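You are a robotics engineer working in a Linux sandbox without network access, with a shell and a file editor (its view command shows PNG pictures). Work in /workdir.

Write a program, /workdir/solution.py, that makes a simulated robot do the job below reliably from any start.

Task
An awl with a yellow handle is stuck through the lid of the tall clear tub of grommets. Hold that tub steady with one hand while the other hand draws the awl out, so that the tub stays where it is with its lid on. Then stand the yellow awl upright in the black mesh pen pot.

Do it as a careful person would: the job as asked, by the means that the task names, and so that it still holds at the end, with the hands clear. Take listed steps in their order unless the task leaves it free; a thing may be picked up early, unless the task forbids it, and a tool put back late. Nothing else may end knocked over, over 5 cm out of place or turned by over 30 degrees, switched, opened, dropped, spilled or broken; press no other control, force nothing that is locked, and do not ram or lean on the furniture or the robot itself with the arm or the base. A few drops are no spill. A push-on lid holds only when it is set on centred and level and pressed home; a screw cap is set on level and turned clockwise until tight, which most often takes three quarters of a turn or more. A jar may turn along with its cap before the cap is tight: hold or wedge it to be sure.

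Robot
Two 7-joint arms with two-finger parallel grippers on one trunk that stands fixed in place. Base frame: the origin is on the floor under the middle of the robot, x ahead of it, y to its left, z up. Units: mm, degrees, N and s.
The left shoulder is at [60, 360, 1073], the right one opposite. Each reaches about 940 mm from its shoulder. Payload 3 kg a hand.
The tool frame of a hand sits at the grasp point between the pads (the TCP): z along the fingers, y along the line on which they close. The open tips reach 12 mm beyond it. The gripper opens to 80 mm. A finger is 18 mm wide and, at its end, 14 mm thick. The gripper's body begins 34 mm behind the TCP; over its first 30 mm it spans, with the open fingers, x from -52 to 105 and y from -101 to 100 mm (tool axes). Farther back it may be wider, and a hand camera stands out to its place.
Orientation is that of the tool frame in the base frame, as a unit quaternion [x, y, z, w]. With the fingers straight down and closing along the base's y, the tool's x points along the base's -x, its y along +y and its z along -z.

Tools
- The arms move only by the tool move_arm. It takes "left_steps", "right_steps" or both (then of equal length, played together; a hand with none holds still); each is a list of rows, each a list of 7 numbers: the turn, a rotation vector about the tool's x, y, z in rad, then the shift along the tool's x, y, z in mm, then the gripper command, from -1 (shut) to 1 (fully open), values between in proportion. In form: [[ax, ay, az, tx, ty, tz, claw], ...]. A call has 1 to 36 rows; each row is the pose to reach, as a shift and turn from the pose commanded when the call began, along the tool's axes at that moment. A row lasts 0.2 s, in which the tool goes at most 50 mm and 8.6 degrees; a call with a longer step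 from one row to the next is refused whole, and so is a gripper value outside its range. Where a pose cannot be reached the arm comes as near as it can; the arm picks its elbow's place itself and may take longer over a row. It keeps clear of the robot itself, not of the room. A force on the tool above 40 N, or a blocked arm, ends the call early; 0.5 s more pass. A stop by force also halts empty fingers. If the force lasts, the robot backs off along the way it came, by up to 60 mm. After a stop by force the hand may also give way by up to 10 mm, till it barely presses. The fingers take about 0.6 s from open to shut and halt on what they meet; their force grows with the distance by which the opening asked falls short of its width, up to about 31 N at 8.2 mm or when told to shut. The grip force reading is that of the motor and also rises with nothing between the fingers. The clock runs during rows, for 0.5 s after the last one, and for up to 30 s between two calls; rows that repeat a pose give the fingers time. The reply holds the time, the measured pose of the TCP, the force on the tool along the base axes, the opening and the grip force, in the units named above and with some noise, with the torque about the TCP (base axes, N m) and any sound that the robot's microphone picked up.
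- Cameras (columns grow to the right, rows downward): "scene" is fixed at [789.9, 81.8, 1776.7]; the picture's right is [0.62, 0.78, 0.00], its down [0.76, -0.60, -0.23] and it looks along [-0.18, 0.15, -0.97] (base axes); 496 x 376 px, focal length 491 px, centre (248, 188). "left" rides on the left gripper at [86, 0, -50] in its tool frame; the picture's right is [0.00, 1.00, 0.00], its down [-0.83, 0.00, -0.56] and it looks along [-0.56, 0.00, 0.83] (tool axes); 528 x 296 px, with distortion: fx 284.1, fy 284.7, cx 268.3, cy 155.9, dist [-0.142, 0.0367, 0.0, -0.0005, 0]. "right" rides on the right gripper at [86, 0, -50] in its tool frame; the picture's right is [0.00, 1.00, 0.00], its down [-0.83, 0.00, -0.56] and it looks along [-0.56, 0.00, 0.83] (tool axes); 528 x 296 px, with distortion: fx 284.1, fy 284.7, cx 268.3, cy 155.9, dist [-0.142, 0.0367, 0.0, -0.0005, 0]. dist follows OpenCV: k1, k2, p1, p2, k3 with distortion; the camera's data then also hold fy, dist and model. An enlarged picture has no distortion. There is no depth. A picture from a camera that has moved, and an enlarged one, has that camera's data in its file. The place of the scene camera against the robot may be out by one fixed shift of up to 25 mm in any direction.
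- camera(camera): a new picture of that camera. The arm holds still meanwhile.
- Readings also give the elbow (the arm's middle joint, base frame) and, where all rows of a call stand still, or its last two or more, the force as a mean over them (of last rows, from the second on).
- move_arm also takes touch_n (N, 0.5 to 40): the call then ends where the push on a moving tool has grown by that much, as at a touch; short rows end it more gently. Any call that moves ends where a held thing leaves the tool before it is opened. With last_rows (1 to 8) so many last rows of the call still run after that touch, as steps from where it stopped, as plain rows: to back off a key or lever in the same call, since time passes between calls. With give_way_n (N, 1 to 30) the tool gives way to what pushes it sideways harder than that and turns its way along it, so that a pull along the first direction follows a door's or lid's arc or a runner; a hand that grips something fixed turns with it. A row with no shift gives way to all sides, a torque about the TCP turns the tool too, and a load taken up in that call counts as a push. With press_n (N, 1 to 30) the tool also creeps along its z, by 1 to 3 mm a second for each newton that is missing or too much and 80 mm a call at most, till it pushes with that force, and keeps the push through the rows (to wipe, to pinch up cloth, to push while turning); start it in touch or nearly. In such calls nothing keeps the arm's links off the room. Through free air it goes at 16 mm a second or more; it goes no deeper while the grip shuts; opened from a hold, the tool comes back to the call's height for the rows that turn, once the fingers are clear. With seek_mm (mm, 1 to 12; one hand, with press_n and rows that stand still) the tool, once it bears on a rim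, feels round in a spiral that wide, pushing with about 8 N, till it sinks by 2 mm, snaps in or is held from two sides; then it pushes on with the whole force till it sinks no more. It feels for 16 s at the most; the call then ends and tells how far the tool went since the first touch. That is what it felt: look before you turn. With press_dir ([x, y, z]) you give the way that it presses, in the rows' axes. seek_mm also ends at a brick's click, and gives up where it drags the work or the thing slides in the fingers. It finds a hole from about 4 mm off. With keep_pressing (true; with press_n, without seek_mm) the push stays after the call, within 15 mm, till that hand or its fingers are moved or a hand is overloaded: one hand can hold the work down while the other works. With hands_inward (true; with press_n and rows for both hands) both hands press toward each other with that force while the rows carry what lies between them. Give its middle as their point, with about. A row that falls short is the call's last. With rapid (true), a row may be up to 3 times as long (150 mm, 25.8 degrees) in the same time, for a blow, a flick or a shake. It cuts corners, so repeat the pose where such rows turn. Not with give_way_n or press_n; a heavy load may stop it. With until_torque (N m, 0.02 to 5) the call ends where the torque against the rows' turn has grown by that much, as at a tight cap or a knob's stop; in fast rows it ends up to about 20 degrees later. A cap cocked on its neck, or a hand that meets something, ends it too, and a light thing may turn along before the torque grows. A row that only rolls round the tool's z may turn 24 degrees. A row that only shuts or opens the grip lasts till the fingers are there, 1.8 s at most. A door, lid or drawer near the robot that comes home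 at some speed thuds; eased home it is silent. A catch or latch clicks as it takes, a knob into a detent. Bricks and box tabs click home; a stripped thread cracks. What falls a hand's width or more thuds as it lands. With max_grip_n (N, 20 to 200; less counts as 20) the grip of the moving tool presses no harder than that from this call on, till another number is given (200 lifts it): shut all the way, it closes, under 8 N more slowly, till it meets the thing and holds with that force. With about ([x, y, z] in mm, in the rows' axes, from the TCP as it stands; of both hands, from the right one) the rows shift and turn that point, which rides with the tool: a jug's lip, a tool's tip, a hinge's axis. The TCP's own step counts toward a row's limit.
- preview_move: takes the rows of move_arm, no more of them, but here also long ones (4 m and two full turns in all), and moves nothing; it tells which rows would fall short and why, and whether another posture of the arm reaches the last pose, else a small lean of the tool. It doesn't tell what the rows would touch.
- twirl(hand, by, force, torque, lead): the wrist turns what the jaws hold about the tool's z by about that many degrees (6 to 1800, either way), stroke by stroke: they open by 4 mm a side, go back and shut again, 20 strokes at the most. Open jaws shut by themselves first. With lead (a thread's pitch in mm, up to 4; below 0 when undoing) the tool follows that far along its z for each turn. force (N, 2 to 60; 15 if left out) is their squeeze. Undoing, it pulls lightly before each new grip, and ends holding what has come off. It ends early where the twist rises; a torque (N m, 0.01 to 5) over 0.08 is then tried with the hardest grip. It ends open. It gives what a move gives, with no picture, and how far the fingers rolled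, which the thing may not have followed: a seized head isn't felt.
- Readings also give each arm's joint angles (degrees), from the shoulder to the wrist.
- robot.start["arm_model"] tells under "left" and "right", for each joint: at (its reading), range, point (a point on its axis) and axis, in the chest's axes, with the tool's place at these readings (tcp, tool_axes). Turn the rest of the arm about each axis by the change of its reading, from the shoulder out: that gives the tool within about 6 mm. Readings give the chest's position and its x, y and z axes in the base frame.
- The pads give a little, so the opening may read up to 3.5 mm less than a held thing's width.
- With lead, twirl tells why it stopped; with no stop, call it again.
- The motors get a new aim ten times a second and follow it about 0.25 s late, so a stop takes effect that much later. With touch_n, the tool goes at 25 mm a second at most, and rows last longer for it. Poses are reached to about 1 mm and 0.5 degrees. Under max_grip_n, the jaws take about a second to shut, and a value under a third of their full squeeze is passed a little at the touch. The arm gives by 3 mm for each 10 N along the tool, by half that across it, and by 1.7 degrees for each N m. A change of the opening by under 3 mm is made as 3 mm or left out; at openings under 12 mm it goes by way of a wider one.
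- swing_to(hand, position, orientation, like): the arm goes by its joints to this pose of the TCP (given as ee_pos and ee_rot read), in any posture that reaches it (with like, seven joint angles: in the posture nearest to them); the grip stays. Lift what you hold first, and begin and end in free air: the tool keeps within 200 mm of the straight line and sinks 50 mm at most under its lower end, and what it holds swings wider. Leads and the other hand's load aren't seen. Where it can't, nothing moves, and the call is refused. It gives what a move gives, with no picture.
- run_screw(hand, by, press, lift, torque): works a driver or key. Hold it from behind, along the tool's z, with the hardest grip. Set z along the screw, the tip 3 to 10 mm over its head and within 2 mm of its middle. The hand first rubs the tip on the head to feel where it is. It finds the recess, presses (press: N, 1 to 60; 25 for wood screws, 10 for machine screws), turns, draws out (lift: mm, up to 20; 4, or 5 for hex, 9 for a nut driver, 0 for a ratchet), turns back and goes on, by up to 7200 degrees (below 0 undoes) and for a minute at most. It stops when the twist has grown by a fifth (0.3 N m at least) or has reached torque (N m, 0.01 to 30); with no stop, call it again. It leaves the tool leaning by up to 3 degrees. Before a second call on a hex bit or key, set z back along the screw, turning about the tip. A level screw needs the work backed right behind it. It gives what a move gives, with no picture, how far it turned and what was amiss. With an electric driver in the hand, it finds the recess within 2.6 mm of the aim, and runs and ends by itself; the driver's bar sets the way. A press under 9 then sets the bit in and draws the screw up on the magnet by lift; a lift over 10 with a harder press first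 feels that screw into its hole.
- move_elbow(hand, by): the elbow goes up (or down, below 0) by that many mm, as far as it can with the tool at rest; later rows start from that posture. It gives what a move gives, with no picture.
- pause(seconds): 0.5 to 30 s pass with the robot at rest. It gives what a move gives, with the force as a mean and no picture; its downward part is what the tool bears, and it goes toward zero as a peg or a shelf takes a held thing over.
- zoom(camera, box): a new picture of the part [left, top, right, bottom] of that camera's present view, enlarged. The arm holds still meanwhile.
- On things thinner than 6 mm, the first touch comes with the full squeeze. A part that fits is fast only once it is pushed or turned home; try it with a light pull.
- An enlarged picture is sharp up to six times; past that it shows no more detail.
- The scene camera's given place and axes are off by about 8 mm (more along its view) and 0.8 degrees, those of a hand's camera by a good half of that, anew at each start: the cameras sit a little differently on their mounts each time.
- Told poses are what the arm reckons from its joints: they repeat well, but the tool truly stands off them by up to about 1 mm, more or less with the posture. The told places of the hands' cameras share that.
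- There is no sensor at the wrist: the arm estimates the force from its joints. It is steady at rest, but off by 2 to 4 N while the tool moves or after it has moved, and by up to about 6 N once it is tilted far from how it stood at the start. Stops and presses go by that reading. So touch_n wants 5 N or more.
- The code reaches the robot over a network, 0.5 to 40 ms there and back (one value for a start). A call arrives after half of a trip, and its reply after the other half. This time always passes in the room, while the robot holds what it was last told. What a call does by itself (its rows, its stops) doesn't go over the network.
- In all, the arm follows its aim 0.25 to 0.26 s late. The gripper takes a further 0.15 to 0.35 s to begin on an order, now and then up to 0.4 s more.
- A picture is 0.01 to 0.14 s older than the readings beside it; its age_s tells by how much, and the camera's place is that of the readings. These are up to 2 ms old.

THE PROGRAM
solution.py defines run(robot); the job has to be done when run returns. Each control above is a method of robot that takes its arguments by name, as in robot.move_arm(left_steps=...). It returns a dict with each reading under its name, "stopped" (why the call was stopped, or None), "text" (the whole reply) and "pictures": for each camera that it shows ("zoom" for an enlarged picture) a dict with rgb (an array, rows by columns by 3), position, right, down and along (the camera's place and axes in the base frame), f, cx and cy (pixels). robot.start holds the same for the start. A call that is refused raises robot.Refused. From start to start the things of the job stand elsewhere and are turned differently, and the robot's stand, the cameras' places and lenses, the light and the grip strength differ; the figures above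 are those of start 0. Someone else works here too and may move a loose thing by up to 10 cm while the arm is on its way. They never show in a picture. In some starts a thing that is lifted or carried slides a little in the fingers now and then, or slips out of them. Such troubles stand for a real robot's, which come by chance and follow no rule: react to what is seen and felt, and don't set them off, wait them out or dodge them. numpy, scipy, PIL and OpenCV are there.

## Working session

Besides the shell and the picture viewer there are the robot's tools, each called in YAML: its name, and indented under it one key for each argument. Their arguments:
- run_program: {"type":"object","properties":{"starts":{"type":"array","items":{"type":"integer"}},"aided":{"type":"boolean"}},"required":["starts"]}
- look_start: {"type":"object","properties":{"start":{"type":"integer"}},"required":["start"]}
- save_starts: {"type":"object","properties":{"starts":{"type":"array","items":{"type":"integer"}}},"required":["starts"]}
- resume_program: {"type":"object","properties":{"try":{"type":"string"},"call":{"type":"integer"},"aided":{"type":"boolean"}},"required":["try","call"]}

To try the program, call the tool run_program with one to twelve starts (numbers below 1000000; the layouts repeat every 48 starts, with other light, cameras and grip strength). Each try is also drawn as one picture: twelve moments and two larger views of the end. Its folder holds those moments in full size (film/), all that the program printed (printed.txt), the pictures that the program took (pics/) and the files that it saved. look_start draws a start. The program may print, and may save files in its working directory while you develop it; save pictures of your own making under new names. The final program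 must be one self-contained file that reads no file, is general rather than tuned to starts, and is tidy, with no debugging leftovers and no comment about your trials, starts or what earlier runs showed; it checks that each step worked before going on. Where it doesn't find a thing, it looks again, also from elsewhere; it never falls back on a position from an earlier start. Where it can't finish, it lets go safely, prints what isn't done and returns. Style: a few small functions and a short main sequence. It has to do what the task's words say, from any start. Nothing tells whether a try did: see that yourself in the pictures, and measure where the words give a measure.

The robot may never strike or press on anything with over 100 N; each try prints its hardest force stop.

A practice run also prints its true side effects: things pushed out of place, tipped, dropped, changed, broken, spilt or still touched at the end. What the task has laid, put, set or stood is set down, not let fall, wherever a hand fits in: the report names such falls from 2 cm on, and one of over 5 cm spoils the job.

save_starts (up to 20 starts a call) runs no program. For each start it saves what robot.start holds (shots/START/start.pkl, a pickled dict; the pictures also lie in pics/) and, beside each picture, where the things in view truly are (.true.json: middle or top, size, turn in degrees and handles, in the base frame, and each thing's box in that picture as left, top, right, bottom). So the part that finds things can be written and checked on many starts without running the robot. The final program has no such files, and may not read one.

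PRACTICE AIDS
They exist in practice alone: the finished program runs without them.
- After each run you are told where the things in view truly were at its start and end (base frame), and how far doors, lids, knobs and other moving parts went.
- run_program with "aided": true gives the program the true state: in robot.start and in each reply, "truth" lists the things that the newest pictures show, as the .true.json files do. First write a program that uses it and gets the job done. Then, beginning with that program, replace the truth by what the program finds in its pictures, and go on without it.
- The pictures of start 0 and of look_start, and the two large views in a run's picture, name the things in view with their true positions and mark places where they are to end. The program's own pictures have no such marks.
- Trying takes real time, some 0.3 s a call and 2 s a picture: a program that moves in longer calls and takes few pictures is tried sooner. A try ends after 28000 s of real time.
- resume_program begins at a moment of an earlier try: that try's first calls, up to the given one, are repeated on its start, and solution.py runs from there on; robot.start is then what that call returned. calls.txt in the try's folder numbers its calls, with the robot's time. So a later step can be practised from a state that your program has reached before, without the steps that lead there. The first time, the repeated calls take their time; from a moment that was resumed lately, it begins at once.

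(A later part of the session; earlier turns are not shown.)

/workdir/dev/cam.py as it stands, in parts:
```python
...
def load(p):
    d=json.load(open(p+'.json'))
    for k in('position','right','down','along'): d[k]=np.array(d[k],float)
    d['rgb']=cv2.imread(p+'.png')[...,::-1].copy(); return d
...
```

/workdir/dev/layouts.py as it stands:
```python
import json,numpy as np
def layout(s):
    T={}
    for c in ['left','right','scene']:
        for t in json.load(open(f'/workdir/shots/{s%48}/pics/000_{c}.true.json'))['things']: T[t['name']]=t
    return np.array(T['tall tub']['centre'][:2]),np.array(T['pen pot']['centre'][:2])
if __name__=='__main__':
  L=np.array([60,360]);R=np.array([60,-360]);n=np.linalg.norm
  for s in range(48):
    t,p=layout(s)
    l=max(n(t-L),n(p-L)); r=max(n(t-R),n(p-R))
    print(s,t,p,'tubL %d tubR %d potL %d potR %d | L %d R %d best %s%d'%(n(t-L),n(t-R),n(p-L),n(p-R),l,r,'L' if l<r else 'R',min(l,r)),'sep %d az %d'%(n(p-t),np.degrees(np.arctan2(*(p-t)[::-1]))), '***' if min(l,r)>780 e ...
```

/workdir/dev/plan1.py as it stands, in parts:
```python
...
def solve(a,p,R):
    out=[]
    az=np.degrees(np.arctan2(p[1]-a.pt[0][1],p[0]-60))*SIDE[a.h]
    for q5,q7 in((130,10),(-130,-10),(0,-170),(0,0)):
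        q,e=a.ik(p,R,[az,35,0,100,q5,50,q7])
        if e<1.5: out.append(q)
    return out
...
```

View /tmp/m.png

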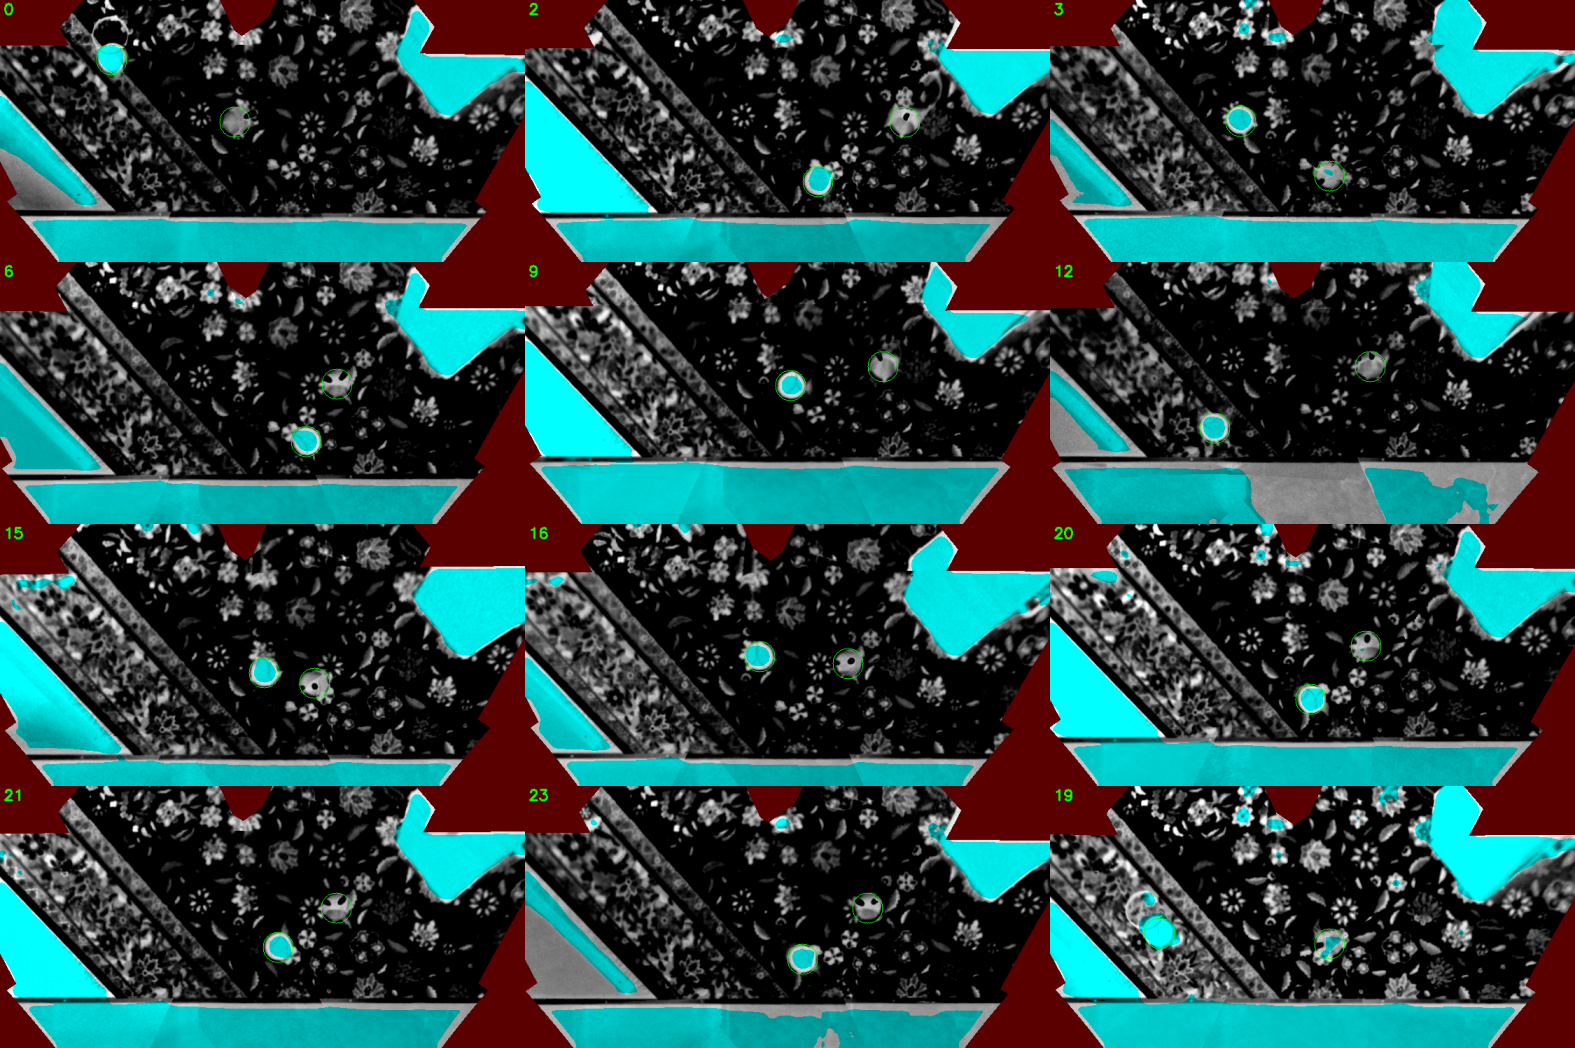

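Create /workdir/dev/main.py:
```python
"""Hold the tub of grommets, draw the awl out of its lid and stand the awl in the pen pot."""
import itertools
from collections import namedtuple

import cv2
import numpy as np
from scipy.optimize import least_squares
from scipy.spatial.distance import cdist
from scipy.spatial.transform import Rotation as Rot

UP = np.array([0.0, 0.0, 1.0])
SIDE = {"left": 1, "right": -1}
OTHER = {"left": "right", "right": "left"}

# Sizes in mm; heights count from the table.
TABLE_GUESS = 760
LID_TOP, LID_RADIUS = 106, 49
POT_TOP, POT_RADIUS, POT_FLOOR = 98, 40, 5
AWL_TIP, HANDLE_WIDTH = 4, 11
LIFT = 135

# How things look: (colour, height, inner radius, outer radius, weight) of level rings on one axis.
Look = namedtuple("Look", "name least rings")
HANDLE = Look("awl", 0.6, [("yellow", 112, 0, 5, 1.25), ("yellow", 104, 0, 5, 1.25), ("yellow", 108, 12, 20, -1.5)])
GROMMETS = Look("tub", 0.1, [("grey", 14, 0, 37, 1), ("grey", 14, 41, 47, -1)])
TUB = Look("tub", 0.6, HANDLE.rings + [("grey", 20, 0, 32, 0.3)])
POT = Look("pen pot", 0.28, [("grey", 5, 0, 37, 0.6), ("grey", 5, 42, 50, -0.6), ("grey", 97, 37, 40, 1),
                            ("grey", 97, 42, 45, -0.5), ("grey", 97, 32, 35, -0.5)])
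CLUTTER = Look("clutter", 0.4, [("grey", 0, 0, 60, 1)])

# Viewpoints of the left hand (x, y, azimuth, tilt); the right hand mirrors them.
VIEWPOINTS = [(620, 280, -65, -5), (600, 220, 35, -30), (450, 250, 0, 0)]
VIEW_HEIGHT = 370


class Setback(Exception):
    """A step did not work out, so the hands withdraw and the table is looked over again."""


def heading(azimuth):
    return np.array([np.cos(np.radians(azimuth)), np.sin(np.radians(azimuth)), 0.0])


def tool(azimuth, tilt):
    """Fingers down, then tilted toward the azimuth; the camera is on the side that they tilt away from."""
    return Rot.from_euler("ZY", [azimuth, 180 - tilt], degrees=True)


# ---------------------------------------------------------------- seeing

class View:
    """A hand camera's picture, with the camera's mounting error taken out."""

    def __init__(self, picture, hand, mount):
        self.picture, self.hand = picture, hand
        self.position, self.axes = self.pose(mount)
        red, green, blue = cv2.split(picture["rgb"].astype(np.float32))
        shade = np.log(green + 10)
        self.colours = {
            "yellow": np.clip((green - blue) / (green + blue + 20), 0, 1) * np.clip((red - green) / (0.15 * green + 1), 0, 1),
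            "grey": np.clip(1 - (red - blue) / (0.7 * max(np.percentile(red - blue, 80), 20)), 0, 1),
            "pattern": shade - cv2.GaussianBlur(shade, (0, 0), 10)}

    def pose(self, mount):
        axes = np.c_[self.picture["right"], self.picture["down"], self.picture["along"]]
        return self.picture["position"] + axes @ mount[:3], axes @ Rot.from_rotvec(mount[3:], degrees=True).as_matrix()

    def plan(self, colour, points):
        """The colour seen at a grid of points; NaN outside the picture and behind the fingers."""
        c, ray = self.picture, (points - self.position) @ self.axes
        x, y = (ray[..., i] / np.maximum(ray[..., 2], 1e-3) for i in (0, 1))
        r2, (k1, k2, p1, p2, k3) = x * x + y * y, c["dist"]
        gain = 1 + r2 * (k1 + r2 * (k2 + r2 * k3))
        u = c["cx"] - 0.5 + c["f"] * (x * gain + 2 * p1 * x * y + p2 * (r2 + 2 * x * x))
        v = c["cy"] - 0.5 + c["fy"] * (y * gain + 2 * p2 * x * y + p1 * (r2 + 2 * y * y))
        u[(r2 > 2) | (y > 0.28)] = -9
        return cv2.remap(np.float32(self.colours[colour]), np.float32(u), np.float32(v), cv2.INTER_LINEAR, borderValue=np.nan)


def grid(centre, half_x, half_y, step):
    x, y = np.meshgrid(np.arange(-half_x, half_x, step), np.arange(-half_y, half_y, step), indexing="ij")
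    return centre + np.dstack([x, y, 0 * x])


def calibrate(views):
    """The cameras' mounting errors and the table's height that make the cloth's pattern agree in all views."""
    table, maps, matches = grid(np.array([650.0, 0, TABLE_GUESS]), 300, 550, 2), [], []
    for view in views:
        pattern = view.plan("pattern", table)
        maps.append((view, np.uint8(np.clip(128 + 100 * np.nan_to_num(pattern), 0, 255)),
                     cv2.erode(np.uint8(np.isfinite(pattern)), np.ones((25, 25)))))
    for (a, map_a, seen_a), (b, map_b, seen_b) in itertools.combinations(maps, 2):
        spots = cv2.goodFeaturesToTrack(map_a, 150, 0.1, 12, mask=seen_a & seen_b)
        if spots is not None:
            twins, found, error = cv2.calcOpticalFlowPyrLK(map_a, map_b, spots, None, winSize=(21, 21), maxLevel=2)
            good = (found[:, 0] == 1) & (error[:, 0] < 20)
            matches.append([(v, (table[0, 0] + 2 * np.c_[p[good, 0, ::-1], np.zeros(good.sum())] - v.position) @ v.axes)
                            for v, p in ((a, spots), (b, twins))])

    def on_table(x, view, rays):
        position, axes = view.pose(x[:6] if view.hand == "left" else x[6:12])
        rays = rays @ axes.T
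        return (position[:2] + rays[:, :2] * (TABLE_GUESS + x[12] - position[2]) / rays[:, 2:]).ravel()

    def misfit(x):
        return np.concatenate([on_table(x, *a) - on_table(x, *b) for a, b in matches] + [x / (([3] * 3 + [0.3] * 3) * 2 + [20])])

    x = least_squares(misfit, least_squares(misfit, np.zeros(13), loss="soft_l1").x, loss="cauchy", f_scale=1.5).x
    return {"left": x[:6], "right": x[6:12]}, TABLE_GUESS + x[12]


def likeness(views, look, places):
    """How much the views look as if the thing stood at each place of the grid."""
    step, total, count = places[1, 0, 0] - places[0, 0, 0], 0, 0
    for view in views:
        score, seen = 0, True
        for colour, height, inner, outer, weight in look.rings:
            span = step * np.arange(-(outer // step) - 1, outer // step + 2)
            radius = np.hypot(span[:, None], span)
            ring = np.clip((outer - radius) / step + 0.5, 0, 1) * (np.clip((radius - inner) / step + 0.5, 0, 1) if inner else 1)
            plan = view.plan(colour, places + height * UP)
            share, value = (cv2.filter2D(m, -1, ring / ring.sum()) for m in (np.float32(np.isfinite(plan)), np.nan_to_num(plan)))
            score, seen = score + weight * value / np.maximum(share, 0.1), seen & (share > 0.75)
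        total, count = total + seen * score, count + seen
    return total / (count + 0.5)


def find(views, look, near, within):
    """The point on the table under the thing, no farther than `within` from `near`."""
    places = grid(near, within + 55, within + 55, 0.5 if within < 50 else 2)
    score = likeness(views, look, places) * (np.linalg.norm(places - near, axis=2) <= within)
    best = places.reshape(-1, 3)[score.argmax()]
    print("find", look.name, best.round(1), round(score.max(), 2))  # DEBUG
    if score.max() < look.least:
        raise Setback(f"the {look.name} is not to be seen there")
    return best


# ---------------------------------------------------------------- planning

def lattice(xs, ys, zs):
    """A box as a cluster of small balls (x, y, z, radius)."""
    spans = (np.linspace(low + 3, high - 3, 2 + int((high - low) / 16)) for low, high in (xs, ys, zs))
    return [(*point, 5) for point in itertools.product(*spans)]


HAND = np.array(lattice((-22, 22), (-101, 101), (-110, -34)) + lattice((-52, -30), (-15, 15), (-82, -46))
                + lattice((-9, 9), (-58, 58), (-34, 12))
                + [(91, y, -67, 20) for y in (-8, 8)] + [(x, 0, -92, 14) for x in (35, 50, 65)]
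                + [(0, 0, z, 48) for z in (-140, -170, -200, -250)] + [(-45, y, -130, 26) for y in (-45, 45)])
Route = namedtuple("Route", "hand points rotation joints margin balls tilt")


class Arm:
    """An arm's kinematics, for many postures at once."""

    def __init__(self, start, hand):
        model, chest = start["arm_model"][hand], np.array(start["chest position"])
        self.hand, self.zero, (self.low, self.high) = hand, np.array(model["at"]), np.array(model["range"]).T
        self.points, self.axes = model["point"] + chest, np.array(model["axis"])
        self.tcp, self.rotation = model["tcp"] + chest, Rot.from_matrix(np.array(model["tool_axes"]).T)

    def forward(self, joints):
        turn, shift, points, axes = Rot.identity(len(joints)), 0, [], []
        for point, axis, angle in zip(self.points, self.axes, (joints - self.zero).T):
            points.append(turn.apply(point) + shift)
            axes.append(turn.apply(axis))
            turn = turn * Rot.from_rotvec(np.outer(angle, axis), degrees=True)
            shift = points[-1] - turn.apply(point)
        return turn.apply(self.tcp) + shift, turn * self.rotation, np.stack(points, 1), np.stack(axes, 1)

    def inverse(self, positions, rotations, joints):
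        """Joint angles near the given ones, and how many degrees they keep from the joints' limits."""
        for _ in range(30):
            tcp, rotation, points, axes = self.forward(joints)
            error = np.c_[(positions - tcp) / 300, (rotations * rotation.inv()).as_rotvec()]
            jacobian = np.dstack([np.cross(axes, tcp[:, None] - points) / 300, axes])
            damped = jacobian.transpose(0, 2, 1) @ jacobian + 1e-3 * np.eye(6)
            step = np.degrees(jacobian @ np.linalg.solve(damped, error[..., None]))[..., 0]
            joints = joints + step / np.maximum(1, abs(step).max(1, keepdims=True) / 25)
            joints[:, 6] = (joints[:, 6] - self.low[6] + 16) % 360 + self.low[6] - 16
            joints = np.clip(joints, self.low - 16, self.high + 16)
        room = np.minimum(joints - self.low, self.high - joints) - [0, 0, 0, 22, 0, 0, 0]
        return joints, np.where(np.linalg.norm(error, axis=1) < 0.005, room.min(1), -99)

    def balls(self, joints):
        """Hand and forearm as balls (x, y, z, radius)."""
        tcp, rotation, points, axes = self.forward(joints[None])
        forearm = np.linspace(points[0, 4] - 35 * SIDE[self.hand] * axes[0, 5], points[0, 3], 7)
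        return np.vstack([np.c_[tcp + rotation[0].apply(HAND[:, :3]), HAND[:, 3]], np.c_[forearm, np.full(7, 68)]])

    def routes(self, options, posts, table):
        """The reachable ones among (points, azimuth, tilt), with their margins to joint limits and to standing things."""
        options = [(np.array(p), tool(az, tilt), tilt, roll) for p, az, tilt in options for roll in (0, 130, -130)]
        points, rotations = np.array([o[0] for o in options]), Rot.concatenate([o[1] for o in options])
        away = points[:, 0] - self.points[0]
        joints = np.array([[0, 30, 0, 100, o[3], 60, 0] for o in options], float)
        joints[:, 0] = np.degrees(np.arctan2(away[:, 1], away[:, 0])) * self.axes[0, 2]
        postures, room = [], 99
        for positions in points.transpose(1, 0, 2):
            joints, left = self.inverse(positions, rotations, joints)
            postures.append(joints)
            room = np.minimum(room, left)
        routes = []
        for i in np.flatnonzero(room > 3):
            balls = [self.balls(p[i]) for p in postures]
            swept = np.vstack(balls)
            margin = min(2 * room[i], gap_to_posts(swept, posts), (balls[0][-7:, 2] - 68 - table).min())
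            routes.append(Route(self.hand, points[i], options[i][1], [p[i] for p in postures], margin, balls, options[i][2]))
        return sorted(routes, key=lambda route: -route.margin)


def gap_to_posts(balls, posts):
    """The least distance from the balls to upright cylinders (x, y, top, radius)."""
    beside = np.maximum(cdist(balls[:, :2], posts[:, :2]) - posts[:, 3], 0)
    return (np.hypot(beside, np.maximum(balls[:, 2:3] - posts[:, 2], 0)) - balls[:, 3:]).min()


def gap_between(a, b):
    return (cdist(a[:, :3], b[:, :3]) - a[:, 3:] - b[:, 3]).min()


def post(foot, height, radius):
    return [[*(foot + height * UP), radius]]


def lookout(target, azimuth, tilt):
    """A place high over the table from which the fingers point at the target."""
    return target + 190 * (UP - np.tan(np.radians(tilt)) * heading(azimuth))


def hold_options(tub, by_wall):
    """Ways in, from the last point back to the first: to grip the tub's wall low down, or to press on its lid."""
    for azimuth in range(-80, 81, 5):
        ahead = heading(azimuth)
        if by_wall:
            end = tub + 33 * UP - 25 * ahead
            yield [end, end - 45 * ahead, end - 45 * ahead + 250 * UP], azimuth + 180, -64
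        else:
            end = tub + (LID_TOP + 12) * UP - 40 * ahead
            yield [end, end + 20 * UP, end - 45 * ahead + 190 * UP], azimuth, 72


def draw_options(tub):
    end = tub + (LID_TOP + 13) * UP
    for azimuth, tilt in itertools.product(range(0, 360, 15), (0, -15, 15, -30, 30)):
        yield [end, end + LIFT * UP, lookout(end, azimuth, tilt)], azimuth, tilt


def stand_options(pot, slant, length):
    """Ways to lean the awl on the pot's wall; it lies at `slant` to the fingers and reaches `length` from the TCP."""
    for azimuth, lean in itertools.product(range(0, 360, 15), (8, -8, 18, -18)):
        along = tool(azimuth, lean).apply(UP)
        tip = pot + POT_FLOOR * UP - heading(azimuth) * np.sign(lean) * (28 - 93 * np.tan(np.radians(abs(lean))))
        end = tip - length * along
        yield [end, end - LIFT * along, lookout(pot + POT_TOP * UP, azimuth, lean + slant)], azimuth, lean + slant


def plan_stand(arm, scene, slant, length):
    posts = np.vstack([post(scene.tub, LID_TOP, LID_RADIUS), scene.clutter])
    routes = arm.routes(stand_options(scene.pot, slant, length), posts, scene.pot[2])
    return max(routes, key=lambda r: min(r.margin, 30) - abs(r.tilt - slant) + 0.01 * r.margin, default=None)


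def plan_draw(arms, scene):
    """Which hand holds the tub, and how, and how the other one takes the awl."""
    posts, table, plans = np.vstack([post(scene.pot, POT_TOP, POT_RADIUS), scene.clutter]), scene.tub[2], []
    for hand in SIDE:
        draws = arms[OTHER[hand]].routes(draw_options(scene.tub), posts, table)
        stands = {tilt: plan_stand(arms[OTHER[hand]], scene, tilt, 115) for tilt in {draw.tilt for draw in draws}}
        for by_wall in (True, False):
            for hold in arms[hand].routes(hold_options(scene.tub, by_wall), posts, table)[:12]:
                for draw in draws:
                    if stands[draw.tilt] is not None:
                        plans.append((min(hold.margin, draw.margin, stands[draw.tilt].margin, 25) + 12 * by_wall
                                      - 0.15 * abs(draw.tilt) - 0.2 * abs(stands[draw.tilt].tilt - draw.tilt)
                                      + 0.01 * (hold.margin + draw.margin), by_wall, hold, draw))
    for worth, by_wall, hold, draw in sorted(plans, key=lambda plan: -plan[0]):
        if min(hold.margin, draw.margin) > 5 and all(gap_between(hold.balls[0], balls) > 7 for balls in draw.balls):
            return by_wall, hold, draw
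    raise Setback("the tub and the pot cannot be reached together")


# ---------------------------------------------------------------- moving

class Rig:
    """The robot, with its last readings and what has been learnt about its cameras."""

    def __init__(self, robot):
        self.robot, self.now = robot, robot.start
        self.arms = {hand: Arm(robot.start, hand) for hand in SIDE}
        self.mounts, self.table = None, TABLE_GUESS
        self.opening = {hand: 80 for hand in SIDE}
        self.way_out = {hand: [] for hand in SIDE}

    def position(self, hand):
        return np.array(self.now[hand + "_ee_pos"], float)

    def gap(self, hand):
        return self.now[hand + "_finger_gap"]

    def rows(self, hand, shifts, **options):
        rows = [[0, 0, 0, *map(float, shift), self.opening[hand] / 40 - 1] for shift in shifts]
        self.now = self.robot.move_arm(**{hand + "_steps": rows}, **options)
        return not self.now["stopped"]

    def into_tool(self, hand, vector):
        return Rot.from_quat(self.now[hand + "_ee_rot"]).inv().apply(vector)

    def slide(self, hand, target, step=30, **options):
        """Go straight to the target; False if something stopped the hand."""
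        shift = self.into_tool(hand, target - self.position(hand))
        count = int(min(np.linalg.norm(shift) / step + 1, 36))
        done = self.rows(hand, np.linspace(0 * shift, shift, count + 1)[1:], **options)
        print("slide", hand, (self.position(hand) - target).round(1), self.now[hand + "_contact_force"], self.gap(hand), self.now["stopped"])  # DEBUG
        return done

    def go(self, hand, target, step=30, **options):
        if not self.slide(hand, target, step, **options) or np.linalg.norm(self.position(hand) - target) > 5:
            raise Setback(f"the {hand} hand did not get through")

    def swing(self, hand, position, rotation, joints):
        self.now = self.robot.swing_to(hand=hand, position=list(position), orientation=list(rotation.as_quat()), like=list(joints))
        print("swing", hand, np.round(joints), self.now[hand + "_joint angles"], self.now["stopped"])  # DEBUG
        if self.now["stopped"]:
            raise Setback(f"the {hand} arm was stopped")

    def enter(self, route):
        self.swing(route.hand, route.points[-1], route.rotation, route.joints[-1])

    def jaws(self, hand, opening):
        self.opening[hand] = opening
        self.rows(hand, np.zeros((5, 3)))

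    def look(self, hand):
        self.now = self.robot.camera(camera=hand)
        return View(self.now["pictures"][hand], hand, self.mounts[hand] if self.mounts else np.zeros(6))

    def visit(self, hand, x, y, azimuth, tilt):
        position, rotation = np.array([x, y * SIDE[hand], self.table + VIEW_HEIGHT]), tool(azimuth * SIDE[hand], tilt)
        joints, _ = self.arms[hand].inverse(position, Rot.concatenate([rotation]), np.array([[15.0, 0, 0, 110, 0, 70, 0]]))
        self.swing(hand, position, rotation, joints[0])

    def withdraw(self, hand):
        """Back out along the way in and wait over the near edge of the table."""
        while self.way_out[hand]:
            self.slide(hand, self.way_out[hand].pop(0), 15)
        self.visit(hand, *VIEWPOINTS[-1])


# ---------------------------------------------------------------- the job

Scene = namedtuple("Scene", "tub pot clutter")


def survey(rig):
    views = []
    for viewpoint, hand in itertools.product(VIEWPOINTS, SIDE):
        rig.visit(hand, *viewpoint)
        views.append(rig.look(hand))
    if rig.mounts is None:
        rig.mounts, rig.table = calibrate(views)
        views = [View(view.picture, view.hand, rig.mounts[view.hand]) for view in views]
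    return views


def make_out(views, table, tub=None):
    middle = np.array([600.0, 0, table])
    tub = find(views, TUB, middle, 620) if tub is None else tub
    places = grid(middle, 400, 900, 10)
    busy = (likeness(views, CLUTTER, places) > CLUTTER.least) & (places[..., 0] > tub[0] - 60)
    clutter = [post(place, 170, 20)[0] for place in places[::3, ::3][busy[::3, ::3]]]
    return Scene(tub, find(views, POT, middle, 620), np.reshape(clutter, (-1, 4)))


def hold_tub(rig, scene, by_wall, hold, draw):
    hand = hold.hand
    rig.jaws(hand, 80 if by_wall else 0)
    rig.enter(hold)
    rig.way_out[hand] = [hold.points[2]]
    rig.go(hand, hold.points[1], 8, touch_n=10)
    rig.way_out[hand] = list(hold.points[1:])
    rig.enter(draw)
    view = [rig.look(draw.hand)]
    shift = find(view, HANDLE, scene.tub, 10) - scene.tub
    try:  # DEBUG
        find(view, GROMMETS, scene.tub, 10)  # DEBUG
    except Setback: pass  # DEBUG
    rig.go(hand, hold.points[1] + shift)
    if by_wall:
        rig.go(hand, hold.points[0] + shift, 4)
        rig.jaws(hand, 73)
        held = rig.gap(hand) > 74 and rig.now[hand + "_gripper_force"] > 4
    else:
        held = not rig.slide(hand, hold.points[0] + shift - 10 * UP, 1.5, touch_n=6)
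        rig.rows(hand, np.zeros((8, 3)), press_n=10, press_dir=list(rig.into_tool(hand, -UP)), keep_pressing=True)
    print("hold", rig.gap(hand), rig.now[hand + "_gripper_force"], rig.position(hand) - hold.points[0], rig.now[hand + "_contact_force"])  # DEBUG
    if not held:
        raise Setback("the tub is not held")


def check_awl_in(rig, hand):
    if not HANDLE_WIDTH - 4 < rig.gap(hand) < HANDLE_WIDTH + 4:
        raise Setback("the awl is not in the fingers")


def draw_awl(rig, scene, draw):
    hand = draw.hand
    end = draw.points[0] + find([rig.look(hand)], HANDLE, scene.tub, 15) - scene.tub
    rig.jaws(hand, 28)
    rig.way_out[hand] = list(draw.points[1:])
    rig.go(hand, end + 20 * UP, 8, touch_n=10)
    if rig.slide(hand, end - 8 * UP, 1, touch_n=5):
        raise Setback("the fingers did not meet the lid")
    top = rig.position(hand)
    rig.slide(hand, top + 1 * UP)
    length = rig.position(hand)[2] - rig.table - AWL_TIP
    rig.jaws(hand, 0)
    print("awl", top, length, rig.gap(hand), rig.now[hand + "_contact_force"])  # DEBUG
    check_awl_in(rig, hand)
    rig.go(hand, rig.position(hand) + LIFT * UP, 8)
    check_awl_in(rig, hand)
    return length


def stand_awl(rig, scene, hand, slant, length):
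    route = plan_stand(rig.arms[hand], scene, slant, length)
    if route is None:
        raise Setback("the pot is out of reach")
    rig.enter(route)
    end, entry = route.points[:2] + find([rig.look(hand)], POT, scene.pot, 12) - scene.pot
    check_awl_in(rig, hand)
    rig.way_out[hand] = [entry, route.points[2]]
    rig.go(hand, entry)
    rig.go(hand, end + 0.15 * (entry - end), 8, touch_n=8)
    rig.slide(hand, end - 0.04 * (entry - end), 1, touch_n=5)
    rig.slide(hand, rig.position(hand) + 1 * UP)
    check_awl_in(rig, hand)
    rig.jaws(hand, 26)
    rig.slide(hand, rig.position(hand) + 40 * UP, 8)


def run(robot):
    rig = Rig(robot)
    try:
        scene = make_out(survey(rig), rig.table)
        by_wall, hold, draw = plan_draw(rig.arms, scene)
        print("plan", hold.hand, by_wall, hold.margin, draw.tilt, draw.margin)  # DEBUG
        hold_tub(rig, scene, by_wall, hold, draw)
        length = draw_awl(rig, scene, draw)
        rig.way_out[draw.hand].pop(0)
        if by_wall:
            rig.jaws(hold.hand, 80)
        rig.slide(hold.hand, rig.way_out[hold.hand].pop(0), 8)
        rig.withdraw(draw.hand)
        rig.withdraw(hold.hand)
        stand_awl(rig, scene, draw.hand, draw.tilt, length)
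        rig.look(draw.hand)
        rig.withdraw(draw.hand)
        survey(rig)
    except Setback as why:
        print("SETBACK", why)
```

```text
New file created successfully at /workdir/dev/main.py
```

```bash
cd /workdir; cat > dev/t3.py <<'E'
import sys,time,pickle; sys.path.insert(0,'/workdir/dev')
from main import *
from layouts import layout
d=pickle.load(open('/workdir/shots/0/start.pkl','rb'))
arms={h:Arm(d,h) for h in SIDE}
def az(r): x=r.rotation.apply([0,1,0]); return round(np.degrees(np.arctan2(-x[0],x[1])))
for s in (map(int,sys.argv[1:]) if sys.argv[1:] else range(48)):
    tub,pot=layout(s); sc=Scene(np.r_[tub,760],np.r_[pot,760],np.zeros((0,4))); t=time.time()
    try:
        w,h,dr=plan_draw(arms,sc); st=plan_stand(arms[dr.hand],sc,dr.tilt,115)
        print(s,tub,pot,h.hand,'wall' if w else 'LID','az',az(h),'m%d'%h.margin,'q5 %d'%h.joints[0][4],'| draw',az(dr),dr.tilt,'m%d'%dr.margin,'q5 %d'%dr.joints[0][4],'gap %d'%gap_between(h.balls[0],dr.balls[0]),'| stand',az(st),st.tilt,'m%d'%st.margin,'q5 %d'%st.joints[0][4],'t%.1f'%(time.time()-t),flush=True)
    except Setback as e: print(s,e)
E
timeout 500 python dev/t3.py 0 1 2 3 4 5 6 9 20 33
```

```text
0 [650.  28.] [829. 380.] right wall az 145 m90 q5 -83 | draw -60 -15 m17 q5 -9 gap 8 | stand -135 -23 m112 q5 -40 t8.4
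1 [ 694. -200.] [570.  78.] left wall az 160 m62 q5 -116 | draw 135 15 m91 q5 -3 gap 8 | stand 105 7 m111 q5 32 t5.6
2 [ 650. -386.] [ 481. -137.] left LID az -75 m19 q5 120 | draw 105 0 m67 q5 -16 gap 12 | stand -165 8 m44 q5 -17 t3.2
3 [ 497. -100.] [652. 155.] left wall az -145 m96 q5 -64 | draw -150 15 m57 q5 -22 gap 11 | stand 0 23 m107 q5 -8 t6.3
4 [600.  31.] [577. 228.] left wall az -115 m77 q5 -53 | draw 90 -15 m72 q5 -27 gap 8 | stand 165 -23 m90 q5 -36 t8.1
5 [600. -35.] [451.  42.] right wall az -100 m46 q5 106 | draw -75 15 m66 q5 6 gap 8 | stand -135 23 m36 q5 23 t6.3
6 [ 650. -263.] [ 486. -176.] right wall az -100 m69 q5 83 | draw -75 30 m58 q5 6 gap 14 | stand 0 22 m74 q5 16 t3.9
9 [ 700. -324.] [646. -60.] left LID az -60 m38 q5 136 | draw 120 0 m92 q5 -20 gap 12 | stand 90 -8 m114 q5 15 t3.5
20 [ 650. -204.] [499. -46.] left wall az -160 m55 q5 -66 | draw 45 -15 m92 q5 -9 gap 8 | stand 60 -23 m96 q5 -18 t5.6
33 the tub and the pot cannot be reached together
```

```bash
cd /workdir; cat > /tmp/a.py <<'E'
import sys; sys.path.insert(0,'/workdir/dev')
from main import *
tub=np.array([0,0,760.])
def cloud(p,az,t): return np.c_[p+tool(az,t).apply(HAND[:,:3]),HAND[:,3]]
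print(len(HAND))
for wall in(True,False):
    p,az,t=[o for o in hold_options(tub,wall)][16]; A=cloud(p[0],az,t)
    print('wall',wall,az,'  cols: drawer azimuth (180 = body leans away from the holder)'); print('    ',*['%4d'%a for a in range(0,181,15)])
    for t in(0,10,15,20,30,45,-10,-15,-20,-30,-45):
        print('%4d'%t,*['%4d'%gap_between(A,cloud(tub+119*UP,a,t)) for a in range(0,181,15)])
E
python /tmp/a.py; python dev/layouts.py | sed -n '34p'
```

```text
491
wall True 180   cols: drawer azimuth (180 = body leans away from the holder)
        0   15   30   45   60   75   90  105  120  135  150  165  180
   0    3    0   -3  -11  -13  -17  -17  -17  -13  -11   -3    0    0
  10   -3   -6  -10  -16  -18  -17  -18  -16  -10   -4    3    7    7
  15   -6   -9  -13  -19  -20  -18  -18  -16   -8   -1    6   11   11
  20   -9  -12  -16  -19  -22  -21  -18  -15   -7    1    9   15   16
  30  -14  -17  -17  -20  -22  -23  -18  -13   -4    4   12   18   21
  45  -27  -21  -15  -19  -22  -22  -15   -9   -1    6   11   16   19
 -10   11    7    3   -4  -10  -16  -18  -17  -18  -16  -10   -8   -8
 -15   14   11    6   -1   -8  -16  -18  -18  -20  -19  -13  -11  -10
 -20   18   15    9    1   -7  -15  -18  -21  -22  -19  -16  -14  -14
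 -30   21   18   12    4   -4  -13  -18  -23  -22  -20  -17  -17  -16
 -45   19   16   11    6   -1   -9  -15  -22  -22  -19  -15  -19  -20
wall False 0   cols: drawer azimuth (180 = body leans away from the holder)
        0   15   30   45   60   75   90  105  120  135  150  165  180
   0  -20  -21   -6   -7   -8   -6   -8   -6   -8   -7   -6    0   12
  10  -17  -16  -10   -8   -7   -8   -8   -7   -6   -7   -6    1   14
  15  -20  -18  -16  -16   -8   -9   -7   -6   -7   -7   -6    0   13
  20  -19  -17  -17  -21  -13   -8   -8   -6   -7   -7   -5    0   12
  30  -18  -22  -20  -20  -13   -8   -7   -7   -7   -7   -5    0   10
  45  -24  -21  -13  -15   -7   -9   -7   -7   -7   -7   -6   -2    9
 -10   -6   -6   -6   -7   -6   -7   -8   -8   -7   -8   -5    0    1
 -15    1    0   -6   -7   -7   -6   -7   -9   -7   -8   -5   -2   -5
 -20    9    0   -5   -7   -7   -6   -8   -8   -7   -7   -5   -3   -6
 -30   10    0   -5   -7   -7   -7   -7   -8   -8   -7   -7   -7   -7
 -45    9   -2   -6   -7   -7   -7   -7   -9  -10  -16  -21  -26  -24
33 [ 785. -150.] [775. 359.] tubL 886 tubR 754 potL 715 potR 1013 | L 886 R 1013 best L886 sep 509 az 91 ***
```

```bash
cd /workdir; python - <<'E'
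s=open('dev/main.py').read()
s=s.replace("lattice((-22, 22), (-101, 101), (-110, -34))","lattice((-20, 20), (-101, 101), (-110, -34))").replace("lattice((-9, 9), (-58, 58), (-34, 12))","lattice((-9, 9), (-28, 28), (-34, 12))").replace("(91, y, -67, 20)","(91, y, -67, 16)")
s=s.replace("(0, -15, 15, -30, 30)","(0, -15, 15, -30, 30, -45, 45)")
s=s.replace("margin = min(2 * room[i], ","margin = min(2 * room[i], 90 - abs(postures[0][i, 2]), ")
open('dev/main.py','w').write(s)
E
python /tmp/a.py; sed -i "s/'q5 %d'%h.joints\[0\]\[4\]/h.joints[0].astype(int)/" dev/t3.py; timeout 500 python dev/t3.py 0 1 2 3 4 5 6 9 20 33; cp dev/main.py solution.py
```

```text
443
wall True 180   cols: drawer azimuth (180 = body leans away from the holder)
        0   15   30   45   60   75   90  105  120  135  150  165  180
   0    9    6    1   -5   -7   -8   -6   -8   -7   -5    1    3    3
  10    2    0   -4  -12  -10  -11   -7   -6   -4    0    8   11   11
  15    0   -3   -7  -14  -13  -11   -7   -4   -2    3   11   15   15
  20   -3   -7  -10  -16  -16  -12   -7   -4    0    6   15   19   20
  30   -9  -11  -13  -15  -16  -14   -7   -2    4   11   16   22   25
  45  -23  -17  -12  -16  -17  -14   -4    2    8   12   16   20   23
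 -10   16   13    8    0   -4   -6   -7  -11  -10  -12   -4   -4   -4
 -15   20   17   11    3   -2   -4   -7  -11  -13  -14   -7   -7   -6
 -20   23   20   15    6    0   -4   -7  -12  -16  -16  -10  -10  -10
 -30   25   22   16   11    4   -2   -7  -14  -16  -15  -13  -12  -12
 -45   23   20   16   12    8    2   -4  -14  -17  -16  -12  -16  -17
wall False 0   cols: drawer azimuth (180 = body leans away from the holder)
        0   15   30   45   60   75   90  105  120  135  150  165  180
   0  -16  -17    3   -2   -5   -6   -7   -6   -5   -2    3    7   12
  10  -13  -12   -4   -6   -7   -7   -7   -6   -2    0    4    8   14
  15  -16  -13  -11  -10   -6   -7   -7   -4   -3   -1    3    7   13
  20  -15  -13  -14  -17   -8   -9   -7   -5   -3   -1    2    7   12
  30  -14  -17  -16  -17   -9   -8   -8   -6   -5   -2    1    5   10
  45  -24  -21  -14  -14   -9   -8   -9   -7   -4   -3    0    3    9
 -10   -2   -2    4    0   -2   -6   -7   -7   -7   -6   -1    1    1
 -15    5    5    3   -1   -3   -4   -7   -7   -6   -5   -3   -2   -5
 -20   12    7    2   -1   -3   -5   -7   -9   -7   -5   -4   -3   -6
 -30   10    5    1   -2   -5   -6   -8   -8   -7   -6   -7   -7   -7
 -45    9    3    0   -3   -4   -7   -9   -8   -9  -14  -21  -26  -24
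0 [650.  28.] [829. 380.] right wall az 155 m83 [ 40  49   6  96 -93  61 -38] | draw -30 0 m89 q5 0 gap 9 | stand 0 8 m89 q5 0 t8.9
1 [ 694. -200.] [570.  78.] left wall az 175 m69 [  43   64    4   69 -106   39  -52] | draw 0 0 m87 q5 1 gap 9 | stand 0 -8 m85 q5 9 t7.2
2 [ 650. -386.] [ 481. -137.] left LID az -75 m19 [  58   79  -22   37  120   30 -107] | draw 120 0 m67 q5 -12 gap 7 | stand -165 8 m44 q5 -17 t7.2
3 [ 497. -100.] [652. 155.] left wall az -140 m85 [ 67  51  -4  91 -60  74 -38] | draw 30 0 m32 q5 -8 gap 8 | stand 45 8 m88 q5 0 t10.1
4 [600.  31.] [577. 228.] left wall az -125 m85 [ 52  51  -4  91 -60  74 -37] | draw 45 0 m88 q5 -1 gap 8 | stand 0 8 m71 q5 2 t9.6
5 [600. -35.] [451.  42.] left wall az -115 m42 [ 55  67  -4  62 -49  91 -44] | draw 60 0 m60 q5 -3 gap 9 | stand 90 -8 m74 q5 -9 t9.2
6 [ 650. -263.] [ 486. -176.] right wall az -100 m69 [  0  41  -7 111  83  70  29] | draw 135 -30 m61 q5 -41 gap 7 | stand -165 -38 m89 q5 -55 t6.7
9 [ 700. -324.] [646. -60.] left LID az -60 m38 [  58   73  -23   47  136   20 -119] | draw 105 0 m73 q5 -11 gap 7 | stand 45 -8 m87 q5 -4 t4.7
20 [ 650. -204.] [499. -46.] left wall az -160 m55 [ 61  71 -10  57 -66  58 -59] | draw 30 0 m75 q5 -1 gap 8 | stand 30 -8 m71 q5 1 t7.0
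33 [ 785. -150.] [775. 359.] right wall az -100 m80 [ 8 58 -7 79 86 65 46] | draw -45 30 m29 q5 1 gap 7 | stand 30 22 m76 q5 -7 t5.4
```

run_program:
  starts: [0,1,2]
  aided: true

```text
start 0: the program crashed; ended at 30 s after 14 calls; force stops 0; side effects: none; picture: runs/014_start0/film.png
truly, at the start (base frame, mm): tall tub middle [650.0, 28.0, 812.0], turned -90.0 degrees; grommet awl middle [649.0, 28.0, 819.0], turned -70.0 degrees; pen pot middle [829.0, 380.0, 809.0], turned -151.0 degrees; tall tub lid middle [650.0, 28.0, 863.0], turned -90.0 degrees
truly, at the end (base frame, mm): tall tub middle [650.0, 28.0, 812.0], turned -90.0 degrees; grommet awl middle [649.0, 28.0, 819.0], turned -70.0 degrees; pen pot middle [829.0, 380.0, 809.0], turned -151.0 degrees; tall tub lid middle [650.0, 28.0, 863.0], turned -90.0 degrees
swing left [ 12.   3.  -3. 106.  -4.  74. -54.] [6.9, 2.7, 2.7, 105.9, -4.6, 74.3, -54.0] None
swing right [ 12.   3.  -3. 106.  -4.  74. -54.] [16.0, 2.8, -6.6, 105.7, -4.2, 74.4, -54.3] None
swing left [11. 14. -4. 91. 21. 98. 40.] [7.9, 13.9, -1.1, 90.8, 19.9, 98.0, 41.0] None
swing right [11. 14. -4. 91. 21. 98. 40.] [11.1, 14.0, -4.7, 90.6, 20.6, 98.5, 40.2] None
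swing left [ 15. -27.   1. 137.   0.  70.  15.] [14.3, -27.3, 1.2, 137.3, 0.6, 70.0, 15.2] None
swing right [ 15. -27.   1. 137.   0.  70.  15.] [15.4, -27.4, 0.3, 137.4, 0.1, 69.9, 15.8] None
find tub [647.   27.  760.4] 1.3
find pen pot [829.  377.  760.4] 0.47
plan right True 83.7466732217864 0 89.93143655687521
Traceback (most recent call last):
  File "solution.py", line 449, in run
    hold_tub(rig, scene, by_wall, hold, draw)
    ~~~~~~~~^^^^^^^^^^^^^^^^^^^^^^^^^^^^^^^^^
  File "solution.py", line 379, in hold_tub
    rig.enter(hold)
    ~~~~~~~~~^^^^^^
  File "solution.py", line 329, in enter
    self.swing(route.hand, route.points[-1], route.rotation, route.joints[-1])
    ~~~~~~~~~~^^^^^^^^^^^^^^^^^^^^^^^^^^^^^^^^^^^^^^^^^^^^^^^^^^^^^^^^^^^^^^^^
  File "solution.py", line 323, in swing
    self.now = self.robot.swing_to(hand=hand, position=list(position), orientation=list(rotation.as_quat()), like=list(joints))
               ~~~~~~~~~~~~~~~~~~~^^^^^^^^^^^^^^^^^^^^^^^^^^^^^^^^^^^^^^^^^^^^^^^^^^^^^^^^^^^^^^^^^^^^^^^^^^^^^^^^^^^^^^^^^^^^^
Refused: it found no way there; nothing moved

start 1: the program crashed; ended at 33 s after 14 calls; force stops 0; side effects: none; picture: runs/014_start1/film.png
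truly, at the start (base frame, mm): tall tub middle [694.0, -200.0, 812.0], turned -90.0 degrees; grommet awl middle [693.0, -200.0, 819.0], turned -70.0 degrees; pen pot middle [570.0, 78.0, 809.0], turned -112.0 degrees; tall tub lid middle [694.0, -200.0, 863.0], turned -90.0 degrees
truly, at the end (base frame, mm): tall tub middle [694.0, -200.0, 812.0], turned -90.0 degrees; grommet awl middle [693.0, -200.0, 819.0], turned -70.0 degrees; pen pot middle [570.0, 78.0, 809.0], turned -112.0 degrees; tall tub lid middle [694.0, -200.0, 863.0], turned -90.0 degrees
swing left [ 12.   3.  -3. 106.  -4.  74. -54.] [8.6, 2.8, 0.8, 105.7, -4.2, 74.5, -54.3] None
swing right [ 12.   3.  -3. 106.  -4.  74. -54.] [9.4, 2.6, 0.0, 106.0, -4.2, 74.0, -54.6] None
swing left [11. 14. -4. 91. 21. 98. 40.] [9.4, 13.9, -2.7, 90.7, 20.2, 98.3, 40.4] None
swing right [11. 14. -4. 91. 21. 98. 40.] [10.1, 14.0, -3.5, 90.6, 20.4, 98.3, 40.3] None
swing left [ 15. -27.   1. 137.   0.  70.  15.] [13.7, -27.3, 1.7, 137.4, 1.0, 69.9, 14.9] None
swing right [ 15. -27.   1. 137.   0.  70.  15.] [14.4, -27.4, 1.2, 137.6, 0.7, 69.7, 15.4] None
find tub [ 691.  -199.   759.8] 1.24
find pen pot [569.   77.  759.8] 0.46
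plan left True 70.50106242419537 0 87.77379846933685
Traceback (most recent call last):
  File "solution.py", line 449, in run
    hold_tub(rig, scene, by_wall, hold, draw)
    ~~~~~~~~^^^^^^^^^^^^^^^^^^^^^^^^^^^^^^^^^
  File "solution.py", line 379, in hold_tub
    rig.enter(hold)
    ~~~~~~~~~^^^^^^
  File "solution.py", line 329, in enter
    self.swing(route.hand, route.points[-1], route.rotation, route.joints[-1])
    ~~~~~~~~~~^^^^^^^^^^^^^^^^^^^^^^^^^^^^^^^^^^^^^^^^^^^^^^^^^^^^^^^^^^^^^^^^
  File "solution.py", line 323, in swing
    self.now = self.robot.swing_to(hand=hand, position=list(position), orientation=list(rotation.as_quat()), like=list(joints))
               ~~~~~~~~~~~~~~~~~~~^^^^^^^^^^^^^^^^^^^^^^^^^^^^^^^^^^^^^^^^^^^^^^^^^^^^^^^^^^^^^^^^^^^^^^^^^^^^^^^^^^^^^^^^^^^^^
Refused: it found no way there; nothing moved

start 2: the program crashed; ended at 29 s after 14 calls; force stops 0; side effects: none; picture: runs/014_start2/film.png
truly, at the start (base frame, mm): tall tub middle [650.0, -386.0, 812.0], turned -90.0 degrees; grommet awl middle [648.0, -386.0, 819.0], turned -70.0 degrees; pen pot middle [481.0, -137.0, 809.0], turned 1.0 degrees; tall tub lid middle [650.0, -386.0, 863.0], turned -90.0 degrees
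truly, at the end (base frame, mm): tall tub middle [650.0, -386.0, 812.0], turned -90.0 degrees; grommet awl middle [648.0, -386.0, 819.0], turned -70.0 degrees; pen pot middle [481.0, -137.0, 809.0], turned 1.0 degrees; tall tub lid middle [650.0, -386.0, 863.0], turned -90.0 degrees
swing left [ 12.   3.  -3. 106.  -4.  74. -54.] [17.5, 2.8, -8.4, 105.8, -3.7, 74.3, -54.8] None
swing right [ 12.   3.  -3. 106.  -4.  74. -54.] [10.4, 2.8, -1.0, 105.6, -4.1, 74.7, -54.5] None
swing left [11. 14. -4. 91. 21. 98. 40.] [11.5, 14.1, -5.1, 90.5, 20.6, 98.6, 40.1] None
swing right [11. 14. -4. 91. 21. 98. 40.] [10.9, 14.0, -4.4, 90.7, 20.5, 98.4, 40.2] None
swing left [ 15. -27.   1. 137.   0.  70.  15.] [15.8, -27.3, -0.1, 137.4, 0.1, 69.9, 15.8] None
swing right [ 15. -27.   1. 137.   0.  70.  15.] [15.2, -27.3, 0.5, 137.4, 0.2, 69.9, 15.6] None
find tub [ 647.  -383.   759.7] 1.14
find pen pot [ 481.  -137.   759.7] 0.53
plan left False 28.036443181175898 0 65.95710995204772
Traceback (most recent call last):
  File "solution.py", line 449, in run
    hold_tub(rig, scene, by_wall, hold, draw)
    ~~~~~~~~^^^^^^^^^^^^^^^^^^^^^^^^^^^^^^^^^
  File "solution.py", line 379, in hold_tub
    rig.enter(hold)
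    ~~~~~~~~~^^^^^^
  File "solution.py", line 329, in enter
    self.swing(route.hand, route.points[-1], route.rotation, route.joints[-1])
    ~~~~~~~~~~^^^^^^^^^^^^^^^^^^^^^^^^^^^^^^^^^^^^^^^^^^^^^^^^^^^^^^^^^^^^^^^^
  File "solution.py", line 323, in swing
    self.now = self.robot.swing_to(hand=hand, position=list(position), orientation=list(rotation.as_quat()), like=list(joints))
               ~~~~~~~~~~~~~~~~~~~^^^^^^^^^^^^^^^^^^^^^^^^^^^^^^^^^^^^^^^^^^^^^^^^^^^^^^^^^^^^^^^^^^^^^^^^^^^^^^^^^^^^^^^^^^^^^
Refused: it found no way there; nothing moved
```

```bash
cd /workdir; cat > /tmp/a.py <<'E'
import sys,time,pickle; sys.path.insert(0,'/workdir/dev')
from main import *
from layouts import layout
np.set_printoptions(precision=0,suppress=True,linewidth=200)
d=pickle.load(open('/workdir/shots/0/start.pkl','rb'))
arms={h:Arm(d,h) for h in SIDE}
home=np.array([15,-27.3,0.5,137.4,0.2,69.9,15.6])
for s in (0,1,2):
    tub,pot=layout(s); sc=Scene(np.r_[tub,760],np.r_[pot,760],np.zeros((0,4)))
    w,h,dr=plan_draw(arms,sc)
    Q=np.linspace(home,h.joints[-1],9); p=arms[h.hand].forward(Q)[0]
    O=arms[dr.hand].balls(home)
    print(s,h.hand,h.joints[-1],h.joints[0])
    for q,x in zip(Q,p): B=arms[h.hand].balls(q); print('  ',x,'other %d low %d'%(gap_between(B,O),(B[:,2]-B[:,3]).min()))
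E
python /tmp/a.py
```

```text
0 right [ 40.  21.  12. 107. -79.  67. -59.] [ 41.  50.   6.  96. -93.  61. -39.]
   [ 450. -251. 1130.] other 296 low 1116
   [ 474. -238. 1121.] other 266 low 1102
   [ 500. -219. 1113.] other 241 low 1090
   [ 525. -191. 1105.] other 199 low 1080
   [ 548. -155. 1097.] other 138 low 1070
   [ 568. -112. 1087.] other 79 low 1057
   [ 582.  -61. 1075.] other 28 low 1048
   [ 589.   -4. 1060.] other -8 low 1038
   [ 587.   58. 1043.] other -10 low 1015
1 left [ 44.  32.   7.  90. -91.  41. -70.] [  44.   64.    4.   69. -106.   40.  -52.]
   [ 451.  251. 1130.] other 296 low 1116
   [ 497.  234. 1132.] other 263 low 1113
   [ 543.  203. 1134.] other 233 low 1111
   [ 585.  158. 1133.] other 186 low 1107
   [ 618.  100. 1128.] other 133 low 1091
   [ 641.   33. 1118.] other 67 low 1076
   [ 650.  -42. 1100.] other 6 low 1063
   [ 644. -119. 1075.] other -36 low 1051
   [ 624. -194. 1043.] other -16 low 1015
2 left [  63.   47.  -24.   69.  111.   34. -105.] [  58.   79.  -23.   38.  120.   30. -108.]
   [ 451.  251. 1130.] other 296 low 1116
   [ 496.  175. 1143.] other 232 low 1122
   [ 540.  102. 1154.] other 181 low 1129
   [ 581.   31. 1159.] other 143 low 1128
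   [ 616.  -37. 1158.] other 109 low 1119
   [ 642. -105. 1147.] other 83 low 1102
   [ 655. -172. 1129.] other 71 low 1066
   [ 651. -238. 1103.] other 19 low 1027
   [ 628. -304. 1068.] other -32 low 986
```

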